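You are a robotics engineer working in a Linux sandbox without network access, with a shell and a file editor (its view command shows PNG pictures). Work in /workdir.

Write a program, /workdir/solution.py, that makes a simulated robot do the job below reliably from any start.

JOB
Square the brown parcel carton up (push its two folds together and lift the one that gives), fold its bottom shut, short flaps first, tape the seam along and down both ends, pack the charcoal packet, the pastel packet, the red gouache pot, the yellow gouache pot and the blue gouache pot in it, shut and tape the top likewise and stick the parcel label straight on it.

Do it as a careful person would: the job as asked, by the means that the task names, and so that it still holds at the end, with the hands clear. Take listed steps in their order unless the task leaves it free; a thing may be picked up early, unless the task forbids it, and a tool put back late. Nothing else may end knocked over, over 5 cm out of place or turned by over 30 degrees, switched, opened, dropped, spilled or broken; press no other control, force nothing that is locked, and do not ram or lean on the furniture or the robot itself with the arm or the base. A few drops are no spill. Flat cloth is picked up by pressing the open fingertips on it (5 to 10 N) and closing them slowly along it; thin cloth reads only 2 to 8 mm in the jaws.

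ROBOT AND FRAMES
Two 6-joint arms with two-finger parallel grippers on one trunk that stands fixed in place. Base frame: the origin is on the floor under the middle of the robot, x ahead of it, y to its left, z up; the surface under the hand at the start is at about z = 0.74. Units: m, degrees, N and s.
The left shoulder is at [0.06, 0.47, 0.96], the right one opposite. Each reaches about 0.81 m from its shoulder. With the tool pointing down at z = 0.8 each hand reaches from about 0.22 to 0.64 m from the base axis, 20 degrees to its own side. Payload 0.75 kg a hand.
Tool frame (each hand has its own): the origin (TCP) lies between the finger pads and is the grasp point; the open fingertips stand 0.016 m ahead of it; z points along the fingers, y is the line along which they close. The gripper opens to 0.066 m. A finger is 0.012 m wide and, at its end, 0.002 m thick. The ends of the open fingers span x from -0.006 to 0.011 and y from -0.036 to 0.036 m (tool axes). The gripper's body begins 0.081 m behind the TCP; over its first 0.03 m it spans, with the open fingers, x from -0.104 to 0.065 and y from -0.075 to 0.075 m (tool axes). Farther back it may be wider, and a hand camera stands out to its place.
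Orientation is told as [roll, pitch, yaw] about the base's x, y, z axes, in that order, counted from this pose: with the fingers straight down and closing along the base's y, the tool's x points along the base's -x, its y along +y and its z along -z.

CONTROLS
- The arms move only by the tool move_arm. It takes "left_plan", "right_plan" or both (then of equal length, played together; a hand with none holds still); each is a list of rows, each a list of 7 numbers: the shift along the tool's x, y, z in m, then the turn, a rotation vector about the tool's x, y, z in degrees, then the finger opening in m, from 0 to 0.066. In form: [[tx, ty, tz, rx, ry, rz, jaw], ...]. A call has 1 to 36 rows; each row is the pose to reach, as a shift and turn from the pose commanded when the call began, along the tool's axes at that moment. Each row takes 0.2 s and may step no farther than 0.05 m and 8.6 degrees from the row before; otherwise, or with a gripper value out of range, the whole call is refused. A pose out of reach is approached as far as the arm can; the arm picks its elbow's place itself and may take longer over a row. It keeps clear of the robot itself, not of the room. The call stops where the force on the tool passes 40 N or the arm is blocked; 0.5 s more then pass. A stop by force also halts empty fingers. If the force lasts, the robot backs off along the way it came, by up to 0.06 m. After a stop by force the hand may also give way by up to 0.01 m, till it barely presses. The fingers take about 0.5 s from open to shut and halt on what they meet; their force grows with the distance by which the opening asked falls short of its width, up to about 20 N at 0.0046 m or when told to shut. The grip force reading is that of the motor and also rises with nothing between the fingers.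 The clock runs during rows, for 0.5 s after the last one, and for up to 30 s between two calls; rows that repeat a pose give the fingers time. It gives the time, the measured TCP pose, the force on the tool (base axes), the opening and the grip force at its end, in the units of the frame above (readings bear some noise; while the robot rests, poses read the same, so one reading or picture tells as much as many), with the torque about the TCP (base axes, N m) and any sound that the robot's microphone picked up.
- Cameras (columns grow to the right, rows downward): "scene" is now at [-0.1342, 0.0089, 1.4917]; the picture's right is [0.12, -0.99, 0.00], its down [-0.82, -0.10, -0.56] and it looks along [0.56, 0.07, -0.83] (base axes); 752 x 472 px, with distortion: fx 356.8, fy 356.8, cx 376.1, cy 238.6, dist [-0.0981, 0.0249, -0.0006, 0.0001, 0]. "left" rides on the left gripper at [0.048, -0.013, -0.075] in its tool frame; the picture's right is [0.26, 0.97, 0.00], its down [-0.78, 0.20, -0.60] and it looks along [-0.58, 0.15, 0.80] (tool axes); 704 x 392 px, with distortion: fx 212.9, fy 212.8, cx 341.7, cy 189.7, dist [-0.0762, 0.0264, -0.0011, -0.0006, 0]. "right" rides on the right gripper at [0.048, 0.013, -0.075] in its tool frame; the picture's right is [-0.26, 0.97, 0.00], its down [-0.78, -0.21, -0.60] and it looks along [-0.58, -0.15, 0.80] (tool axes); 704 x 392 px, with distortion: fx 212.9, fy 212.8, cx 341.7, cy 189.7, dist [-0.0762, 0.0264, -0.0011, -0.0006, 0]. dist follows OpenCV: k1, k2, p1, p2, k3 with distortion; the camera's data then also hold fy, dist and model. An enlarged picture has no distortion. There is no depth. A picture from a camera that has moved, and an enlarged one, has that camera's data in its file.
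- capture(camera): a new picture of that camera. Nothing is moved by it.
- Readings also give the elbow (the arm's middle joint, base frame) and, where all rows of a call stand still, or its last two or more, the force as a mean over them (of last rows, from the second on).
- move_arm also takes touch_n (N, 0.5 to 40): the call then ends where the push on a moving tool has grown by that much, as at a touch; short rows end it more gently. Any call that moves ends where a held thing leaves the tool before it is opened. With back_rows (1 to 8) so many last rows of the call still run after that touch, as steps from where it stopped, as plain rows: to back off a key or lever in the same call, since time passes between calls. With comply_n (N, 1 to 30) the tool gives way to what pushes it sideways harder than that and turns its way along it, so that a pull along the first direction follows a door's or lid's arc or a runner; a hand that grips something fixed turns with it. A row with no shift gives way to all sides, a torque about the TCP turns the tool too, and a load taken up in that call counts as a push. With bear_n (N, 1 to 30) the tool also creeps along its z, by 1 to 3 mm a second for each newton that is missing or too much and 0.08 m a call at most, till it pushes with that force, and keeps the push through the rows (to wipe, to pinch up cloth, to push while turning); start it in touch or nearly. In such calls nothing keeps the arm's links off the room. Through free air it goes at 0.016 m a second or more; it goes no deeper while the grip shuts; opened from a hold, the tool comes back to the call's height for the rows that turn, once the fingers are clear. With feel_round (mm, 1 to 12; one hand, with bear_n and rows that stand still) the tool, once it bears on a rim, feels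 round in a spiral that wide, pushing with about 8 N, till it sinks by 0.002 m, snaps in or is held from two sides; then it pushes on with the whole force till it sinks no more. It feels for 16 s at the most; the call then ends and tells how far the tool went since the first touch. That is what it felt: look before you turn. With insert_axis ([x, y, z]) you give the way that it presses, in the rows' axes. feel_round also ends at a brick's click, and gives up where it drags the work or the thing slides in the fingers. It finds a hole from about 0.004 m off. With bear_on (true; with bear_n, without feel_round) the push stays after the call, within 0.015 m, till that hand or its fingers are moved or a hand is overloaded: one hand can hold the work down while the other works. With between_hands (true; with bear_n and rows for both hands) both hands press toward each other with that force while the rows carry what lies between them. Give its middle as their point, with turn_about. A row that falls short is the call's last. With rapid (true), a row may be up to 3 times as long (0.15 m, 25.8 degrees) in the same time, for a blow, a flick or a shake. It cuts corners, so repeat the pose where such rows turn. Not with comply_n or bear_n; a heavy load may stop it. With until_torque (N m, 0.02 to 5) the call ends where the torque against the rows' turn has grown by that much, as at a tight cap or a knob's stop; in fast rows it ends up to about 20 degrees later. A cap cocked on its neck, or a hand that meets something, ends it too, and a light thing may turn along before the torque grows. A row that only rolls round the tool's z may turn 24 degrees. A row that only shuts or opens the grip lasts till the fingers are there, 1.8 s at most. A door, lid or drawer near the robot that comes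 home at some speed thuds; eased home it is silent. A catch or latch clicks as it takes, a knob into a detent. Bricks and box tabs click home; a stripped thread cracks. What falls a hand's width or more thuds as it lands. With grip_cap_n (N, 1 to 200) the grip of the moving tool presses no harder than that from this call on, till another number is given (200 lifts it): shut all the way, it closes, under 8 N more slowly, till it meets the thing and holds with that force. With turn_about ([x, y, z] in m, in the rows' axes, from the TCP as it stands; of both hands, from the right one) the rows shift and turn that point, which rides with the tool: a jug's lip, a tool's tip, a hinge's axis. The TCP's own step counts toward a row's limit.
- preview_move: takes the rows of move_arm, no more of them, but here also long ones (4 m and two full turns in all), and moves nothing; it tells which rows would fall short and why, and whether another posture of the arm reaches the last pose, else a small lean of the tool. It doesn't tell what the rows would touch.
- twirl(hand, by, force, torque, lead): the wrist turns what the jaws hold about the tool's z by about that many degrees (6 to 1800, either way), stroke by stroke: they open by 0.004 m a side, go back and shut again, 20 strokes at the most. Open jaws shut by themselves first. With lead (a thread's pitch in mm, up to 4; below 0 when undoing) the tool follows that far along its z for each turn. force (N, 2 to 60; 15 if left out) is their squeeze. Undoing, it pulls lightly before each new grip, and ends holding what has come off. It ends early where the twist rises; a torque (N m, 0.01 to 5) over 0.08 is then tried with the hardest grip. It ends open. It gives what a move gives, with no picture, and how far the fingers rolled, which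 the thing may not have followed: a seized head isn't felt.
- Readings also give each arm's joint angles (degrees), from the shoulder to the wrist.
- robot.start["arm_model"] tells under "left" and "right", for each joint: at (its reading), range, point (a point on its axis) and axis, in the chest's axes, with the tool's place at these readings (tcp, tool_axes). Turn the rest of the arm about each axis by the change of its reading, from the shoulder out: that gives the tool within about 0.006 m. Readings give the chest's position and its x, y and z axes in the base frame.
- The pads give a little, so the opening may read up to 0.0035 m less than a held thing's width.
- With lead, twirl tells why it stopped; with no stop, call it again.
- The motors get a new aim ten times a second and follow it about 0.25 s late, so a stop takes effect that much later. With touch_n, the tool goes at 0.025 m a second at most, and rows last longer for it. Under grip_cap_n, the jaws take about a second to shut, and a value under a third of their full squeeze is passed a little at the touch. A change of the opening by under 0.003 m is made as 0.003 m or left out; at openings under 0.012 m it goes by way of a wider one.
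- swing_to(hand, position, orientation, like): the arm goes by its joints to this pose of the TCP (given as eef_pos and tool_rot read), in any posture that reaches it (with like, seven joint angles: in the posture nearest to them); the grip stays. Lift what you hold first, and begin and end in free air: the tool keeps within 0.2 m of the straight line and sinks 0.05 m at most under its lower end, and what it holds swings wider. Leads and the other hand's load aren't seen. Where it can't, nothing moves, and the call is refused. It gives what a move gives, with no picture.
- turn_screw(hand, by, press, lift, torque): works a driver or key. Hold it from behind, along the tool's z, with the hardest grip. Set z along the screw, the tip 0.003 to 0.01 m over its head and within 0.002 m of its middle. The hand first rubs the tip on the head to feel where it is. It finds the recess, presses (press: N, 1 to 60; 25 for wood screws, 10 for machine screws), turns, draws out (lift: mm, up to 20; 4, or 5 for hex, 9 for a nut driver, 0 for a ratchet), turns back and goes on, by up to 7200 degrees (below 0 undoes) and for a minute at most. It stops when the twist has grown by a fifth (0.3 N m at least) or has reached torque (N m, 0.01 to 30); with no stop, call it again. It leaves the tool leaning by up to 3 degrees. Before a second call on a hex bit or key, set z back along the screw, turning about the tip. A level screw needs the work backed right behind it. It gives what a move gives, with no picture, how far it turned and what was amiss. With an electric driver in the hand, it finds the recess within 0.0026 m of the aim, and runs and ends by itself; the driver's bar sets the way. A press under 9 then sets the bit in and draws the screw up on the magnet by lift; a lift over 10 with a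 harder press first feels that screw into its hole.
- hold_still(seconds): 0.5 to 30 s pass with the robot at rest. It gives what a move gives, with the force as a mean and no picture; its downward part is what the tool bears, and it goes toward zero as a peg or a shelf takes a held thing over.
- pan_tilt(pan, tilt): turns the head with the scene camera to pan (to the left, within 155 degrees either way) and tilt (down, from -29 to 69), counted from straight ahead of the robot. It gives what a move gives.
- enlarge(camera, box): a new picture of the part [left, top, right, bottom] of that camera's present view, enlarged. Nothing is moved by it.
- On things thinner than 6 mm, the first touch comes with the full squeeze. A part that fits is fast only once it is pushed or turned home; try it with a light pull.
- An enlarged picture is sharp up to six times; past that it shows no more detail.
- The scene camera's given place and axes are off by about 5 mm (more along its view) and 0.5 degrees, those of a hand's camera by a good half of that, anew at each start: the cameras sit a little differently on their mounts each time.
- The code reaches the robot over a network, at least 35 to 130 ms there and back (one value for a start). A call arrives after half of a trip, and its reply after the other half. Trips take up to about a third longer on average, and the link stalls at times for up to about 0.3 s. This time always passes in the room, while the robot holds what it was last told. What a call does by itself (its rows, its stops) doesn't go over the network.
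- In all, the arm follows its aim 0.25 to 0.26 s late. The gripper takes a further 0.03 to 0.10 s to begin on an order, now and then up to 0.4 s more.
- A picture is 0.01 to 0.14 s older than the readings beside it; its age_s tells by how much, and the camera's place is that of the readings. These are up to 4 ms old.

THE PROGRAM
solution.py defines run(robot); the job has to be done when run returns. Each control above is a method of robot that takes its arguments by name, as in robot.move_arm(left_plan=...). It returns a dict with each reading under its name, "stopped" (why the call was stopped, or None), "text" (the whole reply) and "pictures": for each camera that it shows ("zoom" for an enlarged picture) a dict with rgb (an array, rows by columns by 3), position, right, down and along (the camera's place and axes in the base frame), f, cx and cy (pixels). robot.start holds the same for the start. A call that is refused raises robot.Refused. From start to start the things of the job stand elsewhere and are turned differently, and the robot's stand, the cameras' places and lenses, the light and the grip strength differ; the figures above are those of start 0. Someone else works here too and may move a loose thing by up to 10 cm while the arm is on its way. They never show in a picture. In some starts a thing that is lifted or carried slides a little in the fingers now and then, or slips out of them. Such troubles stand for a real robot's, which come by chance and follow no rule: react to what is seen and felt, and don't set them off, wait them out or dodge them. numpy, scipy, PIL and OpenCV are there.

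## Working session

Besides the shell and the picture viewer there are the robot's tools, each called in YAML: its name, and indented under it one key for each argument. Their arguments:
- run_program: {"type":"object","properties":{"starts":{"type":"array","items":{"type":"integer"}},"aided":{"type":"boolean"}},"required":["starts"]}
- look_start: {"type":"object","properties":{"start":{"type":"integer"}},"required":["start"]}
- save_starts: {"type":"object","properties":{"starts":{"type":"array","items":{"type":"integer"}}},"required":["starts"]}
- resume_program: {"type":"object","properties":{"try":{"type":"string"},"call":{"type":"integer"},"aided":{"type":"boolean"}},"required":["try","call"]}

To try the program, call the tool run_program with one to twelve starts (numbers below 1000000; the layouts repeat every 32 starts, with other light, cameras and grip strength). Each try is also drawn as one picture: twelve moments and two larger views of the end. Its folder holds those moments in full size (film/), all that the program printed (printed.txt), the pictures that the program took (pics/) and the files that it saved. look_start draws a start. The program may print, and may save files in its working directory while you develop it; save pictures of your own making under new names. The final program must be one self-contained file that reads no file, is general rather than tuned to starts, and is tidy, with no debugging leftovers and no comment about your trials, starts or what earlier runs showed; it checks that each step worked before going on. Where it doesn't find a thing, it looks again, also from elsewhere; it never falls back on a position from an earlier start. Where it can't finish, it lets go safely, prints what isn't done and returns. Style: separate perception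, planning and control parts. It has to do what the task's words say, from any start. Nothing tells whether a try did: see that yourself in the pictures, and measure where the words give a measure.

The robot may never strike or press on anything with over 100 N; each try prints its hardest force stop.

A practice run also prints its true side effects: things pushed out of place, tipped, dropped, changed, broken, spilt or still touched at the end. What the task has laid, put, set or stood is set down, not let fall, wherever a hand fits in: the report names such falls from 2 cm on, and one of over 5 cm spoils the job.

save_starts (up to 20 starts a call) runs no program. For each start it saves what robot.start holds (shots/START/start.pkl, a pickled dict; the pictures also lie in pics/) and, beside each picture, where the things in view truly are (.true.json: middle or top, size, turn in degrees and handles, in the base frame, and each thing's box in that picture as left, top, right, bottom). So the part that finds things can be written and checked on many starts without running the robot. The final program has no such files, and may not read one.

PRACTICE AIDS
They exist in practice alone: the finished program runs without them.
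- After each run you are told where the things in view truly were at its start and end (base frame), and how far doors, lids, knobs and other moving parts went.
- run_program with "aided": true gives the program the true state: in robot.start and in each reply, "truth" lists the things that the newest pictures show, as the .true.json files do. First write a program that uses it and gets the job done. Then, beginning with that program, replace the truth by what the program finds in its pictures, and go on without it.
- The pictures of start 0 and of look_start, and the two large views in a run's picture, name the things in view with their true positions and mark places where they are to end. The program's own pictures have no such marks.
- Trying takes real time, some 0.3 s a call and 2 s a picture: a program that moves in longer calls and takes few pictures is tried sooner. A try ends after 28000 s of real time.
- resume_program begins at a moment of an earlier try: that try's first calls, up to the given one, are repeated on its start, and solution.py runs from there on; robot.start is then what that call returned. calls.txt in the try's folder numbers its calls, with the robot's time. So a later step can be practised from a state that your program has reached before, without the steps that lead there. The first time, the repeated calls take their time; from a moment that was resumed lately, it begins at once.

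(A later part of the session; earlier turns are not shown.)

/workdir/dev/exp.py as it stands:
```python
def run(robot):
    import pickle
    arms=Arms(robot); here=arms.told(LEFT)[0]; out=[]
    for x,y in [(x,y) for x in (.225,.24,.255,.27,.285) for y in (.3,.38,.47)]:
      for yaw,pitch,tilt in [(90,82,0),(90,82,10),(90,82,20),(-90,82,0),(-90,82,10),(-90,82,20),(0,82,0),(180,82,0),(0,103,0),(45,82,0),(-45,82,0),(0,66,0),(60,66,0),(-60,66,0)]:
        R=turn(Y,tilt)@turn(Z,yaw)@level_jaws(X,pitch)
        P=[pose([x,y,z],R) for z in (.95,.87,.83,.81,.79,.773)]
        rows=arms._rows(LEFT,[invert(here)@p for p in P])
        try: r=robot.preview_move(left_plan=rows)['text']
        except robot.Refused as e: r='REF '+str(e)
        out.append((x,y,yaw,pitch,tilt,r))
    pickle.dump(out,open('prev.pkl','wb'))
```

```bash
cd /workdir; cat dev/src/d_plan.py
```

```text
# ======================================================================================
# Planning: hand poses
# ======================================================================================

SIGN = {LEFT: -1, RIGHT: 1}  # the end of the carton's x axis at which each hand works


def pitched(direction, pitch):
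    cos, sin = cos_sin(pitch)
    return cos * unit(direction) - sin * Z


def level_jaws(direction, pitch):
    """Tool axes along a level direction, pitched down, closing sideways and with the camera underneath."""
    return tool_axes(pitched(direction, pitch), np.cross(Z, direction))


def with_point_at(point, rotation, local):
    """The tool pose that brings a point of the tool frame to a place."""
    return pose(point - rotation @ local, rotation)


def tip_corners(jaw):
    return FINGERTIP + block((-0.0055, 0.0055), (-jaw / 2 - 0.002, jaw / 2 + 0.002), (0.001,))


def touching(point, normal, rotation, jaw):
    """The fingertips over a point of a surface, with their nearest corner on it."""
    corners = tip_corners(jaw) @ rotation.T
    middle = corners.mean(axis=0)
    return pose(point - middle - normal * ((corners - middle) @ normal).min(), rotation)


def both(poses_of, *arguments):
    """Paths for both hands, from a function of the hand and one waypoint's arguments."""
    return {hand: [poses_of(hand, *values) for values in zip(*arguments)] for hand in HANDS}


def away(hand, tool):
    """A short way back along the fingers and up, as far as the arm easily reaches."""
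    path = [backed(tool, 0.04), raised(backed(tool, 0.04), np.clip(1.0 - tool[2, 3], 0.0, 0.08))]
    return [tool] + [waypoint for waypoint in path if stretch(hand, waypoint) < 0.595]


def drawn_in(hand, tool):
    """The pose, moved toward the shoulder as far as it takes for the arm to reach it easily."""
    wrist = backed(tool, HAND)[:3, 3] - SHOULDER[hand]
    excess = np.hypot(*wrist[:2]) - np.sqrt(EASY_STRETCH ** 2 - wrist[2] ** 2)
    return shifted(tool, -max(excess, 0.0) * unit(wrist * [1, 1, 0]))


# Making room --------------------------------------------------------------------------

GUN_ASIDE = np.array([0.345, -0.305])
SQUARING_PLACE = np.array([0.485, 0.02, -90.0])


def outline(xs, ys, count=12):
    return block(np.linspace(*xs, count), np.linspace(*ys, count), (0.0,))


GUN_BULK = (drum(*GUN_ROLL[:2], ROLL_RADIUS, (0.0, 0.056)), block((-0.155, -0.03), (-0.03, 0.0), (0.0, 0.05)),
            block((-0.04, 0.0), (-0.03, 0.035), (0.0, 0.01)),
            np.vstack([drum(*GUN_ROLLER[:2], 0.016, (0.0, 0.058)), block((0.06,), (-0.03, 0.04), (0.0, 0.058))]))
GUN_FLANK = np.vstack([np.linspace(GUN_ROLL - ROLL_RADIUS * Y, end, 12) for end in ([-0.155, -0.03, 0.0], GUN_ROLLER - 0.016 * Y)])


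def gun_bulk(gun):
    return [place(gun, corners) for corners in GUN_BULK]


def drawing_hold(gun):
    """Straight down on the handle, with the hand's camera toward its tail and so clear of the label feeder."""
    return gun @ pose(GUN_HOLD + GUN_Z * Z, DOWN)


def gun_hold(gun):
    """With the hand's camera toward the roller, so that the wrist can follow the seam."""
    return drawing_hold(gun) @ level(0, 0, 0, 180)


def gun_aside(label):
    """Where the gun lies least in the way: near the robot, with its roll as far right as the label feeder allows."""
    def cost(frame):
        flank = place(invert(label) @ frame, GUN_FLANK)[:, :2]
        gap = np.linalg.norm(np.maximum(np.abs(flank - FEEDER_MIDDLE) - FEEDER_HALF, 0), axis=1).min()
        return abs(left_of_best(frame)) + 0.0003 * yaw_of(frame) - 5 * min(gap, 0.012)

    return min((level(GUN_ASIDE[0], y, TABLE_Z, yaw) for y in np.arange(GUN_ASIDE[1] - 0.008, -0.2, 0.002)
                for yaw in (0, 4, 8, 12)), key=cost)


def left_of_best(gun):
    """How far the lying gun's roll is from where it would be least in the way."""
    return place(gun, GUN_ROLL)[1] - GUN_ROLL[1] - GUN_ASIDE[1]


def squaring_place(room):
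    """Where the flat carton, with the fingers beside both its folds, has room."""
    half = FLAT_HALF + CARD
    needed = np.vstack([outline((-half, half), (-0.137, 0.137), 30), outline((-half - 0.03, -half), (-0.045, 0.045)),
                        outline((half, half + 0.045), (-0.025, 0.025))])

    def cost(change):
        x, y, yaw = SQUARING_PLACE + change
        gap = room.around(place(level(x, y, TABLE_Z, yaw), needed))
        return np.linalg.norm(change * [1, 1, 0.004]) - 5 * min(gap, 0.012)

    changes = block(np.arange(-0.04, 0.021, 0.01), np.arange(-0.05, 0.051, 0.005), (-9, -6, -3, 0, 3, 6, 9))
    x, y, yaw = SQUARING_PLACE + min(changes, key=cost)
    return level(x, y, TABLE_Z, yaw)


def on_flat_carton(hand, flat, height):
    """The open fingertips over the flat carton's walls."""
    rotation = level_jaws(-SIGN[hand] * flat[:3, 0], 65)
    return touching(place(flat, [SIGN[hand] * 0.125, 0.0, 0.008 + height]), Z, rotation, JAW_OPEN)


# Squaring -----------------------------------------------------------------------------

FRONT_CORNER = FINGERTIP + [-0.0055, 0.0, 0.001]
KNIFE_EDGE = FINGERTIP + [0.0, -JAW_OPEN / 2, 0.001]
OVERBEND = 135
FOLD_HEIGHTS = (0.001, 0.0025, -0.001, 0.0, 0.004)  # the right fold gives only to a push at the level of its crease
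SQUEEZES = {LEFT: ((70, 90, 105, 135), (0.012, 0.013, 0.011, 0.006)), RIGHT: ((35, 90, 100), (0.012, 0.007, 0.005))}


def at_fold(hand, flat, angle, squeeze, height):
    """The left fingertips at the left fold, or the right hand's lower fingertip at the right one.

    Up to square the right fold rises round the crease next to it. Beyond, it stays and the left fold rises.
    Unless a squeeze is given, the hand aims as far inside the fold as it takes to move it at that angle.
    """
    squeeze = np.interp(angle, *SQUEEZES[hand]) if squeeze is None else squeeze
    crease = np.array([LENGTH - FLAT_HALF, 0.0, CARD])
    (cos, sin), (cos_over, sin_over) = cos_sin(min(angle, 90)), cos_sin(max(angle - 90, 0))
    right = crease + WIDTH * np.array([cos, 0.0, sin]) - 0.001 * Z
    left = crease + LENGTH * np.array([-cos_over, 0.0, sin_over])
    left += [np.interp(angle, [30, 90], [0, -CARD]), 0.0, np.interp(angle, [30, 90], [0.001, 0.012])]
    inward = -SIGN[hand] * unit(right - left)
    if hand == LEFT:
        rotation = level_jaws(flat[:3, 0], np.interp(angle, [35, 88, 120], [74, 43, 25]))
        return with_point_at(place(flat, left + squeeze * inward + height * Z), rotation, FRONT_CORNER)
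    rotation = tool_axes(pitched(-flat[:3, 0], np.interp(angle, [10, 60, 90, 140], [75, 45, 45, 25])), Z)
    return with_point_at(place(flat, right + squeeze * inward + height * Z), rotation, KNIFE_EDGE)


def off_fold(hand, tool, flat):
    along = flat[:3, 0]
    offsets = (0.03 * (Z - along), 0.15 * Z - 0.05 * along) if hand == LEFT else (0.04 * along, 0.06 * (Z + along))
    return [shifted(tool, offset) for offset in offsets]


# Moving the carton --------------------------------------------------------------------

FOLDING_PLACE = np.array([0.35, 0.0, -90.0])
BOTTOM_TAPING_PLACE, TOP_TAPING_PLACE = np.array([0.355, -0.062, -38.0]), np.array([0.374, -0.067, -37.0])
TIPPING_PLACE, PACKING_PLACE = np.array([0.40, 0.03, -90.0]), np.array([0.365, 0.05, -90.0])
LABELLING_PLACE = np.array([0.345, 0.02, -105.0])
BOTTOM_UP_Z, UPRIGHT_Z = TABLE_Z + LONG_HINGE + FLAP, TABLE_Z + LID


def standing(spot, height):
    return level(spot[0], spot[1], height, spot[2])


def clear_of_gun(spot, gun):
    """A place for the carton, moved away from a gun that lies too far left, and turned to stay within reach."""
    return spot + np.clip(left_of_best(gun), 0.0, 0.035) * np.array([0.0, 1.0, 200.0])


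def round_short_flap(hand, carton, angle=90.0, bend=0.0, back=0.0):
    """The jaws round the free edge of a short flap, which is bent outward; the walls are at the given angle."""
    wall = np.array([*cos_sin(angle), 0.0])
    outward = SIGN[hand] * np.cross(wall, Z)
    flap = turn(wall, SIGN[hand] * bend) @ Z
    point = SIGN[hand] * LENGTH / 2 * X + CARD / 2 * outward + 0.04 * wall + SHORT_HINGE * Z + 0.062 * flap
    cos, sin = cos_sin(20)
    return backed(carton @ pose(point, tool_axes(-cos * flap - sin * wall, np.cross(flap, wall))), back)


def standing_up(carton, goal):
    """Frames that take the lying carton to where it stands."""
    lifted = pose([0.45, 0.02, 0.93], goal[:3, :3] @ turn(X, 90))
    return [raised(carton, 0.01), raised(carton, 0.05), lifted, raised(blend(lifted, goal, 0.5), 0.025),
            raised(goal, 0.03), goal]


@dataclass(frozen=True)
class Hold:
    """Fingertips side by side on the end walls. They grip with their ends or their sides, but not aslant."""
    across: float
    height: float
    pitch: float
    jaw: float
    squeeze: float

    def at(self, hand, carton, gap):
        outward = SIGN[hand] * X
        point = (END + gap) * outward + [0.0, self.across, self.height]
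        return carton @ touching(point, outward, level_jaws(-outward, self.pitch), self.jaw)

    def way_to(self, hand, carton):
        """From the side of the hand's shoulder, with the hand's body above the long flaps."""
        if not self.pitch:
            return [raised(self.at(hand, carton, 0.03), 0.1), self.at(hand, carton, 0.02)]
        above = replace(self, height=0.05, pitch=85).at(hand, carton, 0.02)
        nearer = carton[:3, 1] * np.sign((SHOULDER[hand] - carton[:3, 3]) @ carton[:3, 1])
        return [shifted(above, 0.06 * nearer + 0.04 * Z), above, self.at(hand, carton, 0.014)]


TIPPING_HOLD = Hold(-0.05, 0.0, 0, 0.05, 0.011)


def sliding_hold(frames):
    """Amid the end walls, or nearer to the shoulders where the carton stands or goes too far off for that."""
    height = 0.015 if frames[0][2, 3] < BOTTOM_UP_Z - 0.01 else -0.025
    holds = [Hold(across, height, 72, JAW_OPEN, 0.009) for across in (0.0, -0.025, -0.05)]
    return next((hold for hold in holds
                 if all(stretch(hand, hold.at(hand, frame, 0.02)) < 0.595 for hand in HANDS for frame in frames)), holds[-1])


def sliding(carton, goal):
    return [blend(carton, goal, share) for share in np.linspace(0, 1, 7)]


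def tipping(carton):
    """Frames in which the carton is rolled onto its far wall, close above the table."""
    frames = []
    for angle in range(0, 91, 10):
        cos, sin = cos_sin(angle)
        middle = [np.interp(angle, [0, 90], [TIPPING_PLACE[0], 0.48]), TIPPING_PLACE[1], TABLE_Z + 0.02]
        frames.append(pose(middle + ((LONG_HINGE + FLAP) * cos + SIDE * sin) * Z, turn(Z, -90) @ turn(X, -angle)))
    return [raised(carton, 0.02)] + frames + [raised(frames[-1], -0.02)]


# Folding ------------------------------------------------------------------------------

PUSHING_JAW, HOLDING_JAW = 0.04, 0.052
SHORT_OVERBEND = 160
FLAP_SIDESTEPS = (-0.003, -0.011, 0.005)  # across the carton, tried in turn while a hand catches on a long flap
HOLDING_AXES = level_jaws(X - 0.35 * Y, 53)


def on_flap(hinge, inward, angle, rotation, jaw, depth=0.0, radius=0.05):
    """Fingertips on the outer face of a flap that is folded in by an angle, in the carton's frame."""
    cos, sin = cos_sin(angle)
    normal = sin * Z - cos * inward
    return touching(hinge + radius * (sin * inward + cos * Z) + (CARD / 2 - depth) * normal, normal, rotation, jaw)


def on_short_flap(hand, carton, angle):
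    """The hands' cameras face each other, for that is their slimmer side."""
    inward = -SIGN[hand] * X
    rotation = rolled(level_jaws(inward, np.interp(angle, [60, 150], [65, 88])), 180)
    return carton @ on_flap(SHORT_HINGE * Z - (END - CARD / 2) * inward, inward, angle, rotation, PUSHING_JAW)


def on_long_flap(hand, carton, angle, depth=0.0):
    """The left hand has the far flap and reaches it along the seam, so that it can go on to hold both."""
    inward = SIGN[hand] * Y
    hinge = LONG_HINGE * Z - (SIDE - CARD / 2) * inward
    if hand == RIGHT:
        return carton @ on_flap(hinge + np.interp(angle, [55, 90], [-0.02, 0.025]) * X, inward, angle,
                                level_jaws(Y - 0.4 * X, 53), PUSHING_JAW, depth, 0.058)
    rotation = level_jaws(X - np.interp(angle, [-40, 10], [1.1, 0.35]) * Y, np.interp(angle, [-40, 10], [42, 53]))
    return carton @ on_flap(hinge + np.interp(angle, [-40, 10, 55, 90], [0.019, 0.009, 0.009, -0.025]) * X, inward, angle,
                            rotation, HOLDING_JAW, depth, np.interp(angle, [30, 90], [0.062, 0.044]))


def spreading(hand, carton, angle):
    """The shut fingertips on the inner face of a long flap that is bent outward by an angle.

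    Both hands push toward the left end, where the left one can reach the far flap.
    """
    outward = -SIGN[hand] * Y
    along = SIGN[hand] * np.interp(angle, [-22, 0], [0.02, 0]) - 0.05
    return carton @ on_flap(LONG_HINGE * Z + (SIDE - CARD / 2) * outward + along * X, outward, angle,
                            rolled(level_jaws(-SIGN[hand] * X, 66), 180), 0.0, radius=0.06)


def astride_seam(carton, depth):
    """The left fingertips on both long flaps, toward their near end."""
    return carton @ touching(np.array([-0.055, 0.0, LID - depth]), Z, HOLDING_AXES, HOLDING_JAW)


def beside_seam(carton, depth):
    """The left fingertips on the far flap, out of the tape gun's way."""
    return carton @ touching(np.array([-0.02, 0.06, LID - depth]), Z, level_jaws(X - 1.5 * Y, 47), HOLDING_JAW)


# Packing ------------------------------------------------------------------------------

# Where the goods stand, clear of the sweep of the short flaps, and the pitch at which the hand fits in there.
SLOTS = dict(zip(GOODS, ((-0.0485, 0.0, 82), (0.0485, 0.0, 82), (0.0, 0.052, 66), (0.0, -0.052, 103), (0.0, 0.0, 80))))
SPREAD = 36
CLEAR_OF_FLAPS = UPRIGHT_Z + SHORT_HINGE + FLAP + 0.018


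def goods_grip(good, low=False):
    """The hand's pose in the frame of one of the goods. A low grip also takes a pot that lies on its side."""
    height = good.size[2] + 0.001 if not good.round else 0.031 if low else 0.042
    return pose(height * Z, level_jaws(X, SLOTS[good][2]))


def within(carton, frame):
    return bool(np.all(np.abs(place(invert(carton), frame[:3, 3])[:2]) < (END, SIDE)))


def depth_in_deck(points, margins):
    return np.min(DECK[:, ::2].max(axis=0) + margins - points[:, ::2], axis=1).max()


def leaning_hold(frame, grip):
    """The hand on a thing; it leans about the thing's length where a finger would else meet the robot's deck."""
    fingers = np.vstack([finger(side, JAW_OPEN, length, 0.003) for side in (-1, 1) for length in (0.06, 0.075, 0.095)])
    lean = np.clip(1200 * depth_in_deck(place(frame @ grip, fingers), 0.002), 0, 16)
    return pose(place(frame, grip[:3, 3]), frame[:3, :3] @ turn(X, np.copysign(lean, frame[1, 0])) @ grip[:3, :3])


def way_to_goods(shape, frame, grip, carton, others, later):
    """From high up down to a hold on a thing that clears the robot, the carton and the other things, and suits later poses."""
    def cost(turned):
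        tool = turned @ grip
        hand = place(tool, np.vstack(HAND_SOLIDS))
        fingers = place(tool, block((0,), (-0.045, 0.045), (0,)))
        gap = min([np.linalg.norm(fingers[:, :2] - other[:2, 3], axis=1).min() for other in others], default=1)
        in_flaps = place(invert(carton), hand)[:, 0].max() + END + 0.015
        too_far, too_near = stretch(LEFT, raised(tool, 0.05)) - EASY_STRETCH, NEAREST_WRIST - wrist_radius(LEFT, tool)
        faults = [depth_in_deck(hand, (0.015, 0.025)), in_flaps, too_far, 0.3 * too_near, 0.045 - gap]
        return abs(yaw_of(turned)) + 4000 * np.maximum(faults, 0).sum()

    for turned in sorted((frame @ level(0, 0, 0, yaw) for yaw in range(0, 360, 10 if shape.round else 180)), key=cost):
        hold = leaning_hold(turned, grip)
        way = [drawn_in(LEFT, raised(turned @ grip, CLEAR_OF_FLAPS - frame[2, 3])), raised(hold, 0.05), hold]
        if posture_for(LEFT, way + way[:1] + later, PARK_JOINTS) is not None:
            return way
    raise Trouble(f"the {shape.name} is out of reach")


def into_slot(good, carton):
    """Frames of a thing from over the carton's near flap down to its place; it leans toward the middle."""
    along, across, _ = SLOTS[good]
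    floor = -LID + CARD * (2 if along else 1)
    slot = carton @ pose([along, across, floor], turn(Y, -150 * along) @ turn(Z, 90))
    high = carton @ level(-0.06, 0.0, CLEAR_OF_FLAPS - carton[2, 3], 90)
    inside = carton @ pose([along / 3, across / 2, 0.055], invert(carton)[:3, :3] @ slot[:3, :3])
    return [high, inside, shifted(slot, 0.032 * Z - 0.1 * along * carton[:3, 0]), slot]


# Taping -------------------------------------------------------------------------------

# Each waypoint: the roller's place along the seam, its height over the lid, and the rise of the handle.
OVER_FAR_END = (0.115, 0.04, 100)


@dataclass(frozen=True)
class Stroke:
    """The roller comes by some waypoints, is pressed on at the first of the next, rolls along those and leaves.

    Pressing changes a waypoint as given per metre; on the walls that makes up for the gun twisting in the jaws.
    It goes on till the hand lags by the firm length, or to the deepest. Afterward the tape shows at the spots, with
    more than the given contrast. While spots stay bare, the sidesteps across the seam are tried in turn.
    """
    coming: tuple
    rolling: tuple
    leaving: tuple
    pressing: tuple
    firm: float
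    deepest: float
    spots: tuple
    contrast: float
    sidesteps: tuple = (0.0, 0.011, -0.011)


def wall_spots(end):
    return tuple((end * END, 0, LID - depth) for depth in (0.013, 0.024, 0.035))


def lid_spots(end):
    return tuple((end * along, 0, LID) for along in np.arange(0.006, 0.112, 0.013))


ON_WALL = END - 0.001 + ROLLER_RADIUS
UP_FAR_WALL = Stroke(((0.165, 0.045, 105), (0.168, -0.034, 119)),
                     tuple((ON_WALL, height, np.interp(height, [0.0, 0.03], [120, 112]))
                           for height in (-0.034, -0.046, -0.012, -0.027, 0.002, -0.013, 0.012, 0.0, 0.03)),
                     (OVER_FAR_END,), (-1, 0.35, 220), 0.0145, 0.044, wall_spots(1), 0.12, (0.004, 0.015, 0.026, -0.008))
ALONG_FAR_HALF = Stroke(((0.09, 0.045, 87),),
                        tuple((x, ROLLER_RADIUS, np.interp(x, [0.008, 0.07], [96, 85]))
                              for x in (0.09, 0.106, 0.09, 0.07, 0.04, 0.008)),
                        ((0.008, 0.035, 96),), (0, -1, 0), 0.011, 0.024, lid_spots(1), 0.04)
ALONG_NEAR_HALF = Stroke(((0.018, 0.045, 95),),
                         tuple((x, ROLLER_RADIUS, 93 + 60 * x) for x in (0.018, -0.025, -0.07, -0.122)),
                         ((-0.135, 0.035, 80),), (0, -1, 0), 0.011, 0.024, lid_spots(-1), 0.04)
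DOWN_NEAR_WALL = Stroke(((-0.168, 0.045, 55), (-0.168, -0.006, 37)),
                        tuple((-ON_WALL, *rest) for rest in ((-0.014, 34), (-0.005, 34), (-0.02, 34), (-0.034, 34),
                                                             (-0.046, 34), (-0.046, 48))),
                        ((-0.16, -0.03, 52), (-0.165, 0.035, 60)), (1, 0.5, -230), 0.011, 0.04, wall_spots(-1), 0.07)
STROKES = (UP_FAR_WALL, ALONG_FAR_HALF, ALONG_NEAR_HALF, DOWN_NEAR_WALL)
SNAGGED_LAG = 0.018  # the roller lags by this much along a face when it is caught on an edge


def behind_far_wall(carton):
    """The way to some places from which the hand's camera sees the end wall that the scene camera cannot."""
    points = [[0.18, -0.08, LID + 0.055]] + [[0.18, across, LID + 0.008] for across in (0.0, -0.014, 0.014)]
    return [drawn_in(RIGHT, carton @ pose(point, level_jaws(-X, 88))) for point in points]


def gun_on(carton, along, height, rise):
    """The gun over the seam; it leans a little toward the shoulder where the arm would have to reach too far."""
    cos, sin = cos_sin(rise)
    handle = sin * Z - cos * X
    upright = np.column_stack([-handle, np.cross(Y, handle), -Y])

    def leaning(angle):
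        return carton @ with_point_at(np.array([along, 0.0, LID + height]), turn(X, angle) @ upright, ROLLER)

    def excess(tool):
        return max(stretch(RIGHT, tool) - EASY_STRETCH, wrist_radius(RIGHT, tool) - FARTHEST_LADEN_WRIST)

    leans = [18, 12, 6, 0]
    return leaning(np.interp(0.0, [excess(leaning(lean) @ gun_grip()) for lean in leans], leans))


def beyond_carton(carton):
    """A gun pose on the way between its resting place and the far end of the seam."""
    return shifted(gun_on(carton, 0.155, 0.032, 105), -0.11 * carton[:3, 1])


def off_carton(carton, gun):
    """Gun poses that take the roller from wherever it is on the carton to over the far end of the seam."""
    along, across, _ = place(invert(carton) @ gun, ROLLER)
    if abs(across) > 0.05:
        return []
    if abs(along) < END:
        return [gun_on(carton, along, 0.05, 95), gun_on(carton, *OVER_FAR_END)]
    waypoints = [(0.168, 0.035, 105)] if along > 0 else [*DOWN_NEAR_WALL.leaving, (0.0, 0.05, 90)]
    return [gun_on(carton, *waypoint) for waypoint in waypoints + [OVER_FAR_END]]


def pivoted(gun, angle):
    """The gun with its handle raised by an angle and its roller end still on the table, from where it would fall flat."""
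    nose = pose(np.vstack(GUN_BULK)[:, 0].max() * X)
    return gun @ nose @ pose(np.zeros(3), turn(Y, angle)) @ invert(nose)


def lifting(gun):
    """Hand poses along which the lying gun swings down in the jaws, till it hangs free."""
    swinging = [pivoted(gun, angle) @ gun_grip(angle, 0.0) for angle in np.linspace(0, GUN_HANG, 5)[1:]]
    return swinging + [raised(swinging[-1], 0.035)]


def laying_down(gun, hang, slide):
    """Hand poses from where the hanging gun's roller end meets the table, to where the hand took the lying gun."""
    gun = gun @ pose((GUN_SLIDE / 2 - slide) * X)
    return [pivoted(gun, (hang - 14) * share) @ gun_grip(hang * share, slide) for share in np.linspace(1, 0, 4)]


def way_to_seam(gun, carton):
    """Gun poses from where it hangs over its resting place to beside the far end of the seam."""
    high = raised(pivoted(gun, GUN_HANG), 0.1)
    return [high] + swung(high, beyond_carton(carton))


def swung(first, second, count=8):
    """Gun poses from one to the other, with the roller on a straight line."""
    middle = pose(ROLLER)
    return [blend(first @ middle, second @ middle, share) @ invert(middle) for share in np.linspace(0, 1, count + 1)[1:]]


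# Labelling ----------------------------------------------------------------------------


def pinch_on(label, along, height, bend=LABEL_BEND):
    """The frame of the label's held end, which is bent up so that the hand clears what the label lies on."""
    return label @ pose([LABEL_LENGTH / 2 - LABEL_FREE + along, 0.0, height], turn(Y, bend))


def at_feeder(label, along, height):
    """The hand at the label's end; it is steeper where the feeder stands close to the robot."""
    bends = [LABEL_BEND + 25, LABEL_BEND + 12, LABEL_BEND]
    nearness = [-wrist_radius(RIGHT, pinch_on(label, along, height, bend) @ label_grip()) for bend in bends]
    bend = np.interp(-NEAREST_WRIST, nearness, bends)
    return pinch_on(label, along, height, bend) @ label_grip()


def to_label(label):
    return [at_feeder(label, *offset) for offset in ((-0.015, 0.08), (-0.025, 0.02), (-0.025, 0), (0, 0))]


def peeling(label):
    return [at_feeder(label, *offset) for offset in ((0.005, 0.025), (0.02, 0.055), (0.035, 0.085), (0.04, 0.15))]


def label_place(carton):
    """Amid the far long flap, with the free end toward the left hand."""
    return carton @ level(0.005, SIDE / 2 - 0.001, LID, 180)


def laying(spot):
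    """Frames of the held end, from where the free end meets the carton till the label lies on it."""
    chords = ((LABEL_BEND + LABEL_DROOP, 1.0), (45, 0.995), (35, 0.985), (25, 0.98), (15, 0.98))
    return [pinch_on(spot, LABEL_FREE * (1 - share * cos_sin(angle)[0]), LABEL_FREE * share * cos_sin(angle)[1])
            for angle, share in chords]


def off_label(tool, label):
    return [shifted(tool, label[:3, :3] @ offset) for offset in ([-0.012, 0, -0.006], [-0.035, 0, -0.004], [-0.05, 0, 0.08])]


def on_label(label, along, depth, jaw):
    """The left fingertips on the label."""
    return label @ touching(np.array([along, 0.0, -depth]), Z, level_jaws(-X, 60), jaw)


def dabbing(label, jaw):
    """Pairs of hand poses over and on the label, all along it; rubbing would drag the light carton along."""
    return [[on_label(label, along, depth, jaw) for depth in (-0.01, 0.005)] for along in np.linspace(0.048, -0.048, 5)]
```

```bash
cd /workdir; cat dev/src/b_control.py; cat dev/chain.sh dev/longstat.py
```

```text
# ======================================================================================
# Control: arm model
# ======================================================================================

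SHOULDER = {LEFT: np.array([0.06, 0.47, 0.96]), RIGHT: np.array([0.06, -0.47, 0.96])}
MIRROR = {LEFT: -1, RIGHT: 1}
UPPER_ARM, FOREARM, HAND = np.array([0.06, 0.0, 0.3]), 0.3, 0.2
EASY_STRETCH = 0.574
NEAREST_WRIST = 0.2          # to the shoulder's upright axis; any nearer and the arm meets the robot's body
FARTHEST_LADEN_WRIST = 0.54  # any farther and the shoulder can hardly lift the tape gun
JOINT_LOW = np.array([-174, -103, 3, -174, -104, -174])
JOINT_HIGH = np.array([174, 69, 177, 174, 125, 174])
FLANGE = np.column_stack([-Z, Y, X])
PARK_JOINTS = np.array([0.0, -22.0, 112.0, 0.0, 90.0, 0.0])


def chain(hand, joints):
    """The tool pose, and a point on and the direction of each joint's axis."""
    side, shoulder = MIRROR[hand], SHOULDER[hand]
    waist = turn(Z, side * joints[0])
    upper = waist @ turn(Y, joints[1])
    elbow = shoulder + upper @ UPPER_ARM
    fore = upper @ turn(Y, joints[2] - 90)
    wrist = elbow + FOREARM * fore[:, 0]
    twisted = fore @ turn(X, side * joints[3])
    bent = twisted @ turn(Y, joints[4])
    flange = bent @ turn(X, side * joints[5])
    points = np.array([shoulder, shoulder, elbow, elbow, wrist, wrist])
    axes = np.array([side * Z, waist[:, 1], waist[:, 1], side * fore[:, 0], twisted[:, 1], side * bent[:, 0]])
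    return pose(wrist + HAND * flange[:, 0], flange @ FLANGE), points, axes


def tool_at(hand, joints):
    return chain(hand, joints)[0]


def corrected(hand, tool, joints, offset):
    """The true pose of a tool whose joint readings are off by the given angles."""
    return tool_at(hand, joints + offset) @ invert(tool_at(hand, joints)) @ tool


def stretch(hand, tool):
    """The distance from the shoulder to the wrist."""
    return np.linalg.norm(backed(tool, HAND)[:3, 3] - SHOULDER[hand])


def wrist_radius(hand, tool):
    """The distance from the shoulder's upright axis to the wrist."""
    return np.linalg.norm(backed(tool, HAND)[:2, 3] - SHOULDER[hand][:2])


def postures(hand, tool):
    """The elbow-up joint angles within range that reach a tool pose."""
    side = MIRROR[hand]
    wrist = tool[:3, 3] - HAND * tool[:3, 2] - SHOULDER[hand]
    out, span, upper = np.hypot(*wrist[:2]), np.linalg.norm(wrist), np.linalg.norm(UPPER_ARM)
    cosine = (upper ** 2 + span ** 2 - FOREARM ** 2) / (2 * upper * span)
    if abs(cosine) > 1:
        return []
    waist = np.degrees(np.arctan2(wrist[1], wrist[0]))
    rise = np.arctan2(wrist[2], out) + np.arccos(cosine)
    shoulder = np.degrees(np.arctan2(UPPER_ARM[2], UPPER_ARM[0]) - rise)
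    droop = -np.degrees(np.arctan2(wrist[2] - upper * np.sin(rise), out - upper * np.cos(rise)))
    local = (turn(Z, waist) @ turn(Y, droop)).T @ tool[:3, :3] @ FLANGE.T
    roll = np.degrees(np.arctan2(local[1, 0], -local[2, 0]))
    bend = np.degrees(np.arccos(np.clip(local[0, 0], -1, 1)))
    rest = (turn(X, roll) @ turn(Y, bend)).T @ local
    twist = np.degrees(np.arctan2(rest[2, 1], rest[1, 1]))
    arm = [side * waist, shoulder, droop - shoulder + 90]
    found = [np.array(arm + [side * wrap(roll + flip), sign * bend, side * wrap(twist + flip)])
             for flip, sign in ((0, 1), (180, -1))]
    return [joints for joints in found if (joints >= JOINT_LOW).all() and (joints <= JOINT_HIGH).all()]


def nearest_posture(hand, tool, like):
    return min(postures(hand, tool), key=lambda joints: np.abs(joints - like).sum(), default=None)


def subdivide(paths, step, angle):
    """Waypoint lists of equal length, cut into equally many small steps."""
    fine = {hand: [] for hand in paths}
    for index in range(1, len(next(iter(paths.values())))):
        gaps = np.array([apart(path[index - 1], path[index]) for path in paths.values()])
        count = max(1, int(np.ceil((gaps / [step, angle]).max() - 1e-6)))
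        for hand, path in paths.items():
            fine[hand] += [blend(path[index - 1], path[index], (i + 1) / count) for i in range(count)]
    return fine


def worst_jump(hand, joints, path):
    """The largest joint step while following a path from a posture."""
    worst = 0.0
    for tool in subdivide({hand: [path[0]] + list(path)}, 0.02, 5)[hand]:
        following = nearest_posture(hand, tool, joints)
        if following is None:
            return np.inf
        worst, joints = max(worst, np.abs(following - joints).max()), following
    return worst


def posture_for(hand, path, like):
    """Joint angles at the start of a path from which all of it can be followed, or None."""
    rated = [(max(worst_jump(hand, joints, path), 15) + 0.01 * np.abs(joints - like).sum(), joints)
             for joints in postures(hand, path[0])]
    return min((item for item in rated if item[0] < 50), key=lambda item: item[0], default=(0, None))[1]


def joint_steps(first, stations, angle=7):
    """Postures a few degrees apart on straight lines through the stations."""
    steps = []
    for begin, goal in zip([first] + list(stations), stations):
        count = max(1, int(np.ceil(np.abs(goal - begin).max() / angle)))
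        steps += list(np.linspace(begin, goal, count + 1)[1:])
    return steps


def parked(joints):
    """The parked arm with about the same wrist angles."""
    return np.r_[PARK_JOINTS[:3], joints[3], np.copysign(np.clip(abs(joints[4]), 20, 90), joints[4]), joints[5]]


def stays_high(hand, first, second):
    """Whether the fingertips stay about as high on the way as at its lower end, or above all things."""
    tips = np.array([tool_at(hand, joints)[:3, 3] for joints in np.linspace(first, second, 13)])
    floor = np.where(np.abs(tips[:, 1]) > 0.3, 0.93, 1.05)
    return bool((tips[:, 2] > np.minimum(floor, min(tips[0, 2], tips[-1, 2]) - 0.01)).all())


def way_between(hand, first, second):
    """Stations from one posture to another. The wrist bends through straight only in the parked arm."""
    if first[4] * second[4] > 0:
        direct = stays_high(hand, first, second) and np.abs(second - first)[3:].max() < 100
        return [second] if direct else [parked(first), parked(second), second]
    before = np.r_[PARK_JOINTS[:3], (first[3] + second[3]) / 2, np.copysign(20, first[4]), (first[5] + second[5]) / 2]
    return [parked(first), before, before * [1, 1, 1, 1, -1, 1], parked(second), second]


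def sag_and_friction(hand, joints, load):
    """By how much each soft joint sinks under gravity, and trails behind when it turns."""
    tool, points, axes = chain(hand, joints)
    shoulder, elbow, wrist = points[::2]

    def lever(point):
        return -np.cross(axes, point - points)[:, 2]

    torque = (0.8 * lever((shoulder + elbow) / 2) * [1, 1, 0, 0, 0, 0]
              + 0.7 * lever((elbow + wrist) / 2) * [1, 1, 1, 0, 0, 0]
              + lever(0.55 * wrist + 0.45 * tool[:3, 3]) + load[0] * lever(place(tool, load[1])))
    sag = torque * [0, -1.56, -0.57, -4.76, -2.75, 0] + [0, -0.13, -0.15, 0, 0, 0]
    return sag, np.abs(torque) * [0, 0.46, 0.61, 0, 0, 0] + [0.17, 0.64, 0.18, 0.17, 0.25, 0.17]


# ======================================================================================
# Control: moving the arms
# ======================================================================================

NO_LOAD = (0.0, np.zeros(3))
MAX_ROWS, ROW_STEP, ROW_ANGLE = 36, 0.048, 8.3


@dataclass
class Aim:
    """Where a hand is meant to be, and the command that brings its soft joints there."""
    wanted: np.ndarray
    joints: np.ndarray
    command: np.ndarray
    drag: np.ndarray = field(default_factory=lambda: np.zeros(6))


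class Arms:
    """Moves the hands along wanted poses, making up for the joints' sag and friction."""

    def __init__(self, robot):
        self.robot = robot
        self.reading = robot.start
        self.sounds = []
        self.busy = set()
        self.adrift = set()  # hands whose commanded pose is known only roughly
        self.load = {hand: NO_LOAD for hand in HANDS}
        self.offset = {hand: np.zeros(6) for hand in HANDS}
        self.trim = {hand: np.zeros(6) for hand in HANDS}
        self.jaw = {hand: min(self.width(hand), JAW_OPEN) for hand in HANDS}
        self.aim = {hand: self._aim_here(hand) for hand in HANDS}

    def call(self, name, **arguments):
        try:
            reply = getattr(self.robot, name)(**arguments)
        except self.robot.Refused as refusal:
            raise Trouble(f"{name} was refused: {refusal}") from refusal
        if "left_eef_pos" in reply:
            self.reading = reply
        self.sounds += [sound.strip() for sound in str(reply.get("heard") or "").split(",") if sound]
        return reply

    def told(self, hand):
        """The tool pose and the joint angles as the motors read them."""
        rotation = Rotation.from_euler("xyz", self.reading[hand + "_tool_rot"], degrees=True)
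        return (pose(self.reading[hand + "_eef_pos"], rotation.as_matrix() @ DOWN),
                np.delete(self.reading[hand + "_joint angles"], 2))

    def measured(self, hand):
        return corrected(hand, *self.told(hand), self.offset[hand])

    def joints(self, hand):
        return self.told(hand)[1] + self.offset[hand]

    def width(self, hand):
        return self.reading[hand + "_grip_width"]

    def force(self, hand):
        """The force on the tool; the joints' friction shows in it too."""
        return np.array(self.reading[hand + "_wrist_force"])

    def wanted(self, hand):
        return self.aim[hand].wanted

    def lag(self, hand):
        """How far the hand is held off its wanted place; it grows with the force of a contact."""
        return self.measured(hand)[:3, 3] - self.wanted(hand)[:3, 3]

    def set_offset(self, hand, offset):
        """Takes on new errors of the joint readings; the hand stays where it is."""
        aim = self.aim[hand]
        aim.joints = aim.joints + offset - self.offset[hand]
        aim.wanted, self.offset[hand] = tool_at(hand, aim.joints), offset

    def free_hands(self):
        """The hands that hold nothing and are up in the air."""
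        return [hand for hand in HANDS if hand not in self.busy and self.wanted(hand)[2, 3] > TABLE_Z + 0.07]

    def _aim_here(self, hand):
        here = self.measured(hand)
        joints = nearest_posture(hand, here, self.joints(hand))
        return Aim(here, self.joints(hand) if joints is None else joints, self.told(hand)[0])

    def _aim_next(self, hand, last, joints, wanted):
        drag = np.clip(last.drag + (joints - last.joints) / 0.12, -1, 1)
        sag, friction = sag_and_friction(hand, joints, self.load[hand])
        command = tool_at(hand, joints - self.offset[hand] + sag + friction * drag + self.trim[hand])
        return Aim(wanted, joints, command, drag)

    def _aims_along(self, hand, path):
        aims = [self.aim[hand]]
        for wanted in path:
            joints = nearest_posture(hand, wanted, aims[-1].joints)
            if joints is None or np.abs(joints - aims[-1].joints).max() > 100:
                raise Trouble(f"the {hand} hand cannot reach {wanted[:3, 3].round(2)}")
            aims.append(self._aim_next(hand, aims[-1], joints, wanted))
        return aims

    def _send(self, aims, options):
        """Plays lists of aims, the first of each being the present one. False after a stop."""
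        commands = subdivide({hand: [aim.command for aim in aims[hand]] for hand in aims}, ROW_STEP, ROW_ANGLE)
        origins = {hand: aims[hand][0].command for hand in aims}
        count = len(next(iter(commands.values())))
        for part in np.array_split(np.arange(count), -(-count // MAX_ROWS)):
            plans = {}
            for hand in aims:
                plans[hand + "_plan"] = self._rows(hand, [invert(origins[hand]) @ commands[hand][index] for index in part])
                origins[hand] = commands[hand][part[-1]]
            idle = {hand: self.told(hand)[0] for hand in HANDS if hand not in aims}
            reply = self.call("move_arm", **plans, **options)
            if reply["stopped"] or any("out of reach" in key for key in reply):
                self.adrift.update(aims)
                self.aim.update({hand: self._aim_here(hand) for hand in aims})
                if reply["stopped"]:
                    self._restore(idle)
                if "left the tool" in (reply["stopped"] or ""):
                    raise Slipped("something has slipped out of the jaws")
                return False
        self.aim.update({hand: aims[hand][-1] for hand in aims})
        return True

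    def _restore(self, idle):
        """A stop also turns the command of a resting hand into its measured pose; this gives the old one again."""
        for hand, tool in idle.items():
            self.adrift.add(hand)
            steps = subdivide({hand: [np.eye(4), invert(tool) @ self.aim[hand].command]}, ROW_STEP, ROW_ANGLE)[hand]
            self.call("move_arm", **{hand + "_plan": self._rows(hand, steps)})

    def _rows(self, hand, changes):
        return [[*change[:3, 3].tolist(), *turn_vector(change[:3, :3]).tolist(), float(self.jaw[hand])]
                for change in changes]

    def move(self, paths, step=0.025, angle=5.5, jaws=None, hold=0, **options):
        """Moves hands together through their waypoints. False if a force stopped them."""
        paths = {hand: [path] if isinstance(path, np.ndarray) else list(path) for hand, path in paths.items()}
        count = max(map(len, paths.values()), default=1)
        for hand, opening in (jaws or {}).items():
            self.jaw[hand] = opening
            paths.setdefault(hand, [self.wanted(hand)] * count)
        fine = subdivide({hand: [self.wanted(hand)] + path for hand, path in paths.items()}, step, angle)
        return self._send({hand: self._aims_along(hand, path + path[-1:] * hold) for hand, path in fine.items()},
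                          options)

    def follow(self, paths, tries=3, despite_slip=False, **options):
        """As move, but after a stop it goes on from the nearest part of the paths."""
        paths = {hand: [path] if isinstance(path, np.ndarray) else list(path) for hand, path in paths.items()}
        paths = subdivide({hand: [self.wanted(hand)] + path for hand, path in paths.items()},
                          options.get("step", 0.025), options.get("angle", 5.5))
        for _ in range(tries):
            try:
                if self.move(paths, **options):
                    return
            except Slipped:
                if not despite_slip:
                    raise
            gaps = sum(np.array([apart(self.measured(hand), tool) for tool in path]) @ [1, 0.003]
                       for hand, path in paths.items())
            paths = {hand: path[int(np.argmin(gaps)):] for hand, path in paths.items()}
        raise Trouble("something is in the way of the hands")

    def grip(self, jaws, force=None):
        options = {} if force is None else {"grip_cap_n": force}
        self.move({}, jaws=jaws, hold=3 if force is None else 7, **options)

    def wait(self, seconds):
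        self.call("hold_still", seconds=seconds)

    def synchronise(self, hand):
        """Gives an absolute command near where the hand is, for the relative moves to count from."""
        joints = self.aim[hand].joints
        aim = self._aim_next(hand, self.aim[hand], joints, tool_at(hand, joints))
        angles = Rotation.from_matrix(aim.command[:3, :3] @ DOWN).as_euler("xyz", degrees=True)
        self.call("swing_to", hand=hand, position=aim.command[:3, 3].tolist(), orientation=angles.tolist(),
                  like=np.insert(joints, 2, 0).tolist())
        self.aim[hand] = aim
        self.adrift.discard(hand)

    def anchor(self, hand):
        """Synchronises a hand that is in free air, if there is cause for it and its posture allows."""
        if hand in self.adrift or np.linalg.norm(self.lag(hand)) > 0.009:
            with suppress(Trouble):
                self.synchronise(hand)

    def glide(self, hand, stations):
        """Goes by the joints through the given postures, in free air."""
        self.trim[hand] = np.zeros(6)
        for _ in range(3):
            aims = [self.aim[hand]]
            for joints in joint_steps(aims[0].joints, stations):
                aims.append(self._aim_next(hand, aims[-1], joints, tool_at(hand, joints)))
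            if self._send({hand: aims}, {}):
                return self.anchor(hand)
            steps = np.array([aim.joints for aim in aims])
            stations = steps[np.abs(steps - self.aim[hand].joints).sum(axis=1).argmin():]
        raise Trouble(f"the {hand} arm is blocked")

    def park(self, hand):
        """Takes a hand that is clear of things out of the camera's view."""
        joints = self.aim[hand].joints
        if not self.parked(hand):
            self.glide(hand, [parked(joints)])

    def parked(self, *hands):
        return any(np.abs(self.aim[hand].joints[:3] - PARK_JOINTS[:3]).max() < 5 for hand in hands)

    def travel(self, hand, path):
        """Goes to the start of a path in a posture that suits all of it."""
        now = self.aim[hand].joints
        joints = posture_for(hand, path, now)
        if joints is None:
            raise Trouble(f"the {hand} hand has no posture for {path[0][:3, 3].round(2)}")
        self.glide(hand, way_between(hand, now, joints))

    def take_up_lag(self, *hands):
        """From the next move on, makes up for what the hands now lag by in free air."""
        for hand in hands:
            joints = nearest_posture(hand, self.measured(hand), self.aim[hand].joints)
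            if joints is not None:
                self.trim[hand] = np.clip(self.trim[hand] + self.aim[hand].joints - joints, -3, 3)

    def feel_down(self, hand, depth=0.012):
        """Lowers a hand by small steps until it rests on something. False if it meets nothing."""
        for _ in range(int(depth / 0.002) + 1):
            before = self.measured(hand)[2, 3]
            if not self.move({hand: raised(self.wanted(hand), -0.002)}, hold=1):
                return False
            if before - self.measured(hand)[2, 3] < 0.0005 and self.lag(hand)[2] > 0.002:
                return True
        return False
#!/bin/bash
# chain.sh FROM TO : builds the dev program that runs steps FROM..TO
cd /workdir; (echo "FROM=${1:-None}; TO=${2:-None}"; cat dev/exp_chain.py) > dev/exp.py; python3 dev/build.py dev
import sys,re,glob,numpy as np
for run in sys.argv[1:]:
  for d in sorted(glob.glob('/workdir/runs/%03d_*'%int(run))):
    L=open(d+'/out.txt').read().split('\n'); o=[]
    tr=lambda l:re.search(r'true (in )?\[ ?(-?\d+) +(-?\d+) +(\d+)\] y(-?\d+)',l)
    for i,l in enumerate(L):
        if re.match(r'\[\d+\] long ',l):
            a=next(tr(x) for x in L[i::-1] if tr(x)); bs=[tr(x) for x in L[i:] if tr(x)][:2]
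            A=np.array([float(a[k]) for k in(2,3,5)]); A[2]=(A[2]+125)%180-125; s=''
            for b in bs:
                B=np.array([float(b[k]) for k in(2,3,5)]); B[2]=(B[2]+125)%180-125; c,n=np.cos(np.radians(A[2])),np.sin(np.radians(A[2])); D=B-A
                s+=' (%d,%d,%d)'%(c*D[0]+n*D[1],-n*D[0]+c*D[1],D[2])
            o.append(s if a[4]>'850' else '')
    print(d[-11:],*o)
```

```bash
cd /workdir; python3 dev/longstat.py 66 67 68 69 70 73; grep -n "long \|astride\|TROUBLE\|== s" runs/073_start17/out.txt | head -40; cat dev/exp_chain.py
```

```text
066_start11  (13,7,-1) (-1,15,0) 
066_start12  (6,-20,7) (-20,-18,8)  (10,1,1) (-3,6,2) 
066_start14  (11,-1,3) (-4,4,3)
/066_start3  (8,-1,3) (-4,4,4) 
/066_start5  (-1,-39,21) (-22,-30,23)  (13,3,2) (0,12,7) 
/066_start6  (11,2,-3) (-1,15,3)  (-1,-1,0) (-15,2,1)  (0,-2,0) (-7,6,4)
/066_start8  (6,-9,8) (-15,-26,8)  (9,-1,2) (-8,3,4) 
/066_start9  (6,-2,5) (-9,2,6) 
/067_start0  (17,5,10) (17,4,10) 
/067_start1  (4,-10,3) (3,-12,3) 
067_start10  (0,-18,1) (0,-14,5)  (11,-2,2) (11,-2,2)  (-9,-18,-2) (-9,-19,-2) 
067_start13  (0,-22,4) (0,-24,4)  (7,-1,1) (7,-3,1) 
067_start14  (5,-9,8) (6,-10,8) 
/067_start2  (13,0,5) (12,-2,5) 
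/067_start4  (19,9,3) (18,8,4) 
/067_start5  (1,-13,1) (1,-15,1) 
/067_start6  (6,-7,1) (6,-8,1)  
/067_start7  (2,-20,5) (2,-21,5) 
/068_start1  (3,-6,4) (3,-11,4) 
068_start15  (3,-6,-2) (3,-11,-2) 
068_start32  (2,1,3) (6,-2,3) 
068_start35  (0,-9,5) (1,-14,5) 
068_start38  (17,12,2) (18,6,2) 
068_start40  (0,-10,0)
068_start41  (3,-9,3) (3,-13,3) 
068_start42  (1,-7,3) (0,-13,4) 
068_start43  (6,-7,6) (5,-12,6)
068_start44  (4,-13,6) (4,-18,6) 
069_start33  (4,-11,0) (3,-15,0) 
069_start34  (2,-16,2) (2,-19,3) 
069_start36  (1,-15,2) (1,-21,2) 
069_start37  (9,1,2) (10,-2,2) 
069_start39  (2,-13,8) (1,-17,7)
069_start40  (6,-2,-1) (4,-9,-1)
069_start43  (9,0,3) (9,-3,3) 
069_start45  (0,-11,3) (-2,-20,3) 
069_start46  (2,-3,7) (1,-10,7) 
069_start74  (2,-6,1) (2,-10,1)     
070_start39  (5,-9,7) (4,-14,7) 
070_start40  (2,-9,3) (2,-13,3) 
070_start46  (5,5,2) (5,0,2) 
070_start47  (3,-8,2) (1,-17,2) 
070_start64  (1,-7,10) (1,-12,10) 
070_start67  (2,-6,2) (1,-11,2) 
070_start70  (7,1,9) (8,-2,9) 
070_start73  (4,-17,2) (4,-21,3) 
070_start74  (4,-8,-1) (4,-13,-1) 
070_start76  (1,-16,4) (1,-22,4) 
073_start17  (5,-17,2) (0,-28,4)
073_start18  (2,-5,0) (1,-12,0)
073_start23  (14,15,1) (13,11,1) 
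1:== s1 @42 t=80.8
3:== s2 @54 t=101.3
22:== s3 @99 t=212.0
30:== s4 @115 t=268.5
42:[150] long l p[356  -3 950] e[ 5 -2 17] w52 | r p[355 -98 944] e[ 0  4 11] w39
45:[154] astride l p[299 -41 945] e[ 5 -3 15] w52 | r p[ 442 -397 1137] e[-1  2  1] w39
69:== s5 @254 t=553.6
80:== s6 @283 t=625.4
88:== s7 @298 t=684.4
94:== s8 @308 t=718.6
102:== s9 @328 t=757.2
110:== s10 @350 t=796.8
112:  !! TROUBLE 356 the left hand has no posture for [0.28 0.43 0.99]
115:  !! TROUBLE 362 the left hand has no posture for [0.28 0.43 0.97]
118:  !! TROUBLE 368 the left hand has no posture for [0.28 0.43 0.97]
121:  !! TROUBLE 374 the left hand has no posture for [0.28 0.43 0.97]
124:  !! TROUBLE 380 the left hand has no posture for [0.28 0.43 0.97]
127:  !! TROUBLE 386 the left hand has no posture for [0.28 0.43 0.97]
130:  !! TROUBLE 392 the left hand has no posture for [0.28 0.43 0.97]
133:  !! TROUBLE 398 the left hand has no posture for [0.28 0.43 0.97]
def main(robot):
    if FROM: J=restore(*FROM[:2]); first=FROM[2]
    else: J=DEV.job=Job(robot); first=0
    for i,(name,step) in list(enumerate(J.steps()))[first:TO]:
        J.attempt(step); snap('s%d'%(i+1))
        if i==0: cal(J)
def run(robot): dev_run(robot,main)
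```

```bash
cd /workdir; ls runs/072_start17 runs/072_start17/film | head -40; cat runs/072_start17/printed.txt; sed -n 1,400p dev/src/c_view.py | grep -n "def \|^class " ; sed -n 400,700p dev/src/c_view.py | grep -n "def \|^class "
```

```text
runs/072_start17:
calls.txt
film
film.png
pics
printed.txt
solution.py

runs/072_start17/film:
00_0s.png
01_24s.png
02_68s.png
03_95s.png
04_125s.png
05_156s.png
06_240s.png
07_300s.png
08_379s.png
09_475s.png
10_623s.png
11_753s.png
Stopped because the tape gun does not stay put. Not done: shutting and taping the bottom, tipping the carton over, standing it upright, spreading its flaps, packing the charcoal packet, packing the pastel packet, packing the red gouache pot, packing the yellow gouache pot, packing the blue gouache pot, shutting and taping the top, putting the tape gun back, sticking the label on, pressing the label down.
7:def ramp(values, low, high):
12:def all_of(*scores):
16:class View:
19:    def __init__(self, picture, mount=np.eye(4), table_hue=(0.0, 0.0)):
31:    def hide(self, solids):
37:    def only_seen(self, evidence):
40:    def project(self, points):
44:    def on_level(self, pixels, height):
50:    def scale(self, point):
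54:    def mask(self, solids, margin=0):
62:    def sample(self, image, points):
67:def grey(view):
72:def table_green(view):
76:def brown(view):
81:def card(view):
88:def red(view):
92:def orange(view):
96:def yellow(view):
100:def blue(view):
104:def green(view):
108:def table_light(view):
113:def black(view):
120:def white(view):
126:def paper(view, sheet):
134:def among_goods(colour):
136:    def evidence(view):
145:def taken_in(view, evidence, solids):
149:def refine(score, start, steps):
151:    def cost(change):
163:def agreement(view, evidence, solids):
172:def search(view, evidence, solids, height, centre, reach, yaws, cell=0.004):
197:class Thing:
206:    def size(self):
210:    def round(self):
213:    def at(self, frame):
217:def packet(name, length, height, colour):
222:def pot(name, colour):
227:def tipped(standing_pot):
233:def wedge(half_length, half_width):
254:def gun_grip(hang=GUN_HANG, slide=GUN_SLIDE):
259:def label_grip(across=0.0, skew=0.0):
265:def hanging_label(tool, error, across, skew):
271:def rim_share(view, score, solids):
277:def sighting(view, evidence, thing, start):
279:    def score(height, guess):
295:def locate(view, thing, near, reach):
303:def fit_carton(view, evidence, model, start, bends):
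305:    def score(guess):
316:class Tube:
325:    def of(cls, flat, angle):
330:    def frame(self):
335:    def flat(self):
339:    def solids(self):
345:    def fitted(self, view, evidence):
351:class Carton:
357:    def solids(self):
368:    def sprung(self):
372:    def fitted(self, view, evidence):
373:        def carton(guess):
380:def taped(view, carton, spot, contrast):
385:    def colour(across):
398:class Room:
3:    def __init__(self, view, leaving):
12:    def around(self, points):
33:def finger(side, width, length=0.02, margin=0.0):
35:    def section(back):
42:def robot_solids(hand, joints, width):
51:def find_fingertips(view, tool, width):
79:class Calibration:
82:    def __init__(self):
87:    def _unpack(values):
92:    def _misfits(self, values):
102:    def solve(self):
116:class Eyes:
119:    def __init__(self, arms):
126:    def turn_head(self, pan):
130:    def look(self, point, radius):
144:    def look_from(self, hand):
153:    def learn_table_hue(self):
159:    def sight_fingertips(self, hand):
167:    def update_calibration(self):
173:    def spot(self, thing, near, reach):
179:    def shape_of(self, good, near, reach):
187:    def insist(self, name, attempt):
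203:    def find(self, thing, near, reach=0.11):
206:    def room(self, leaving):
210:    def learn_backdrop(self, carton):
216:    def carton(self, *expected, wider=0.0, behind=()):
229:    def find_carton(self, *expected):
232:    def held_gun(self, before, doubt):
238:        def solids(guess):
247:    def sheet(self, corners_at):
259:    def held_label(self):
264:    def stuck_label(self, spot):
```

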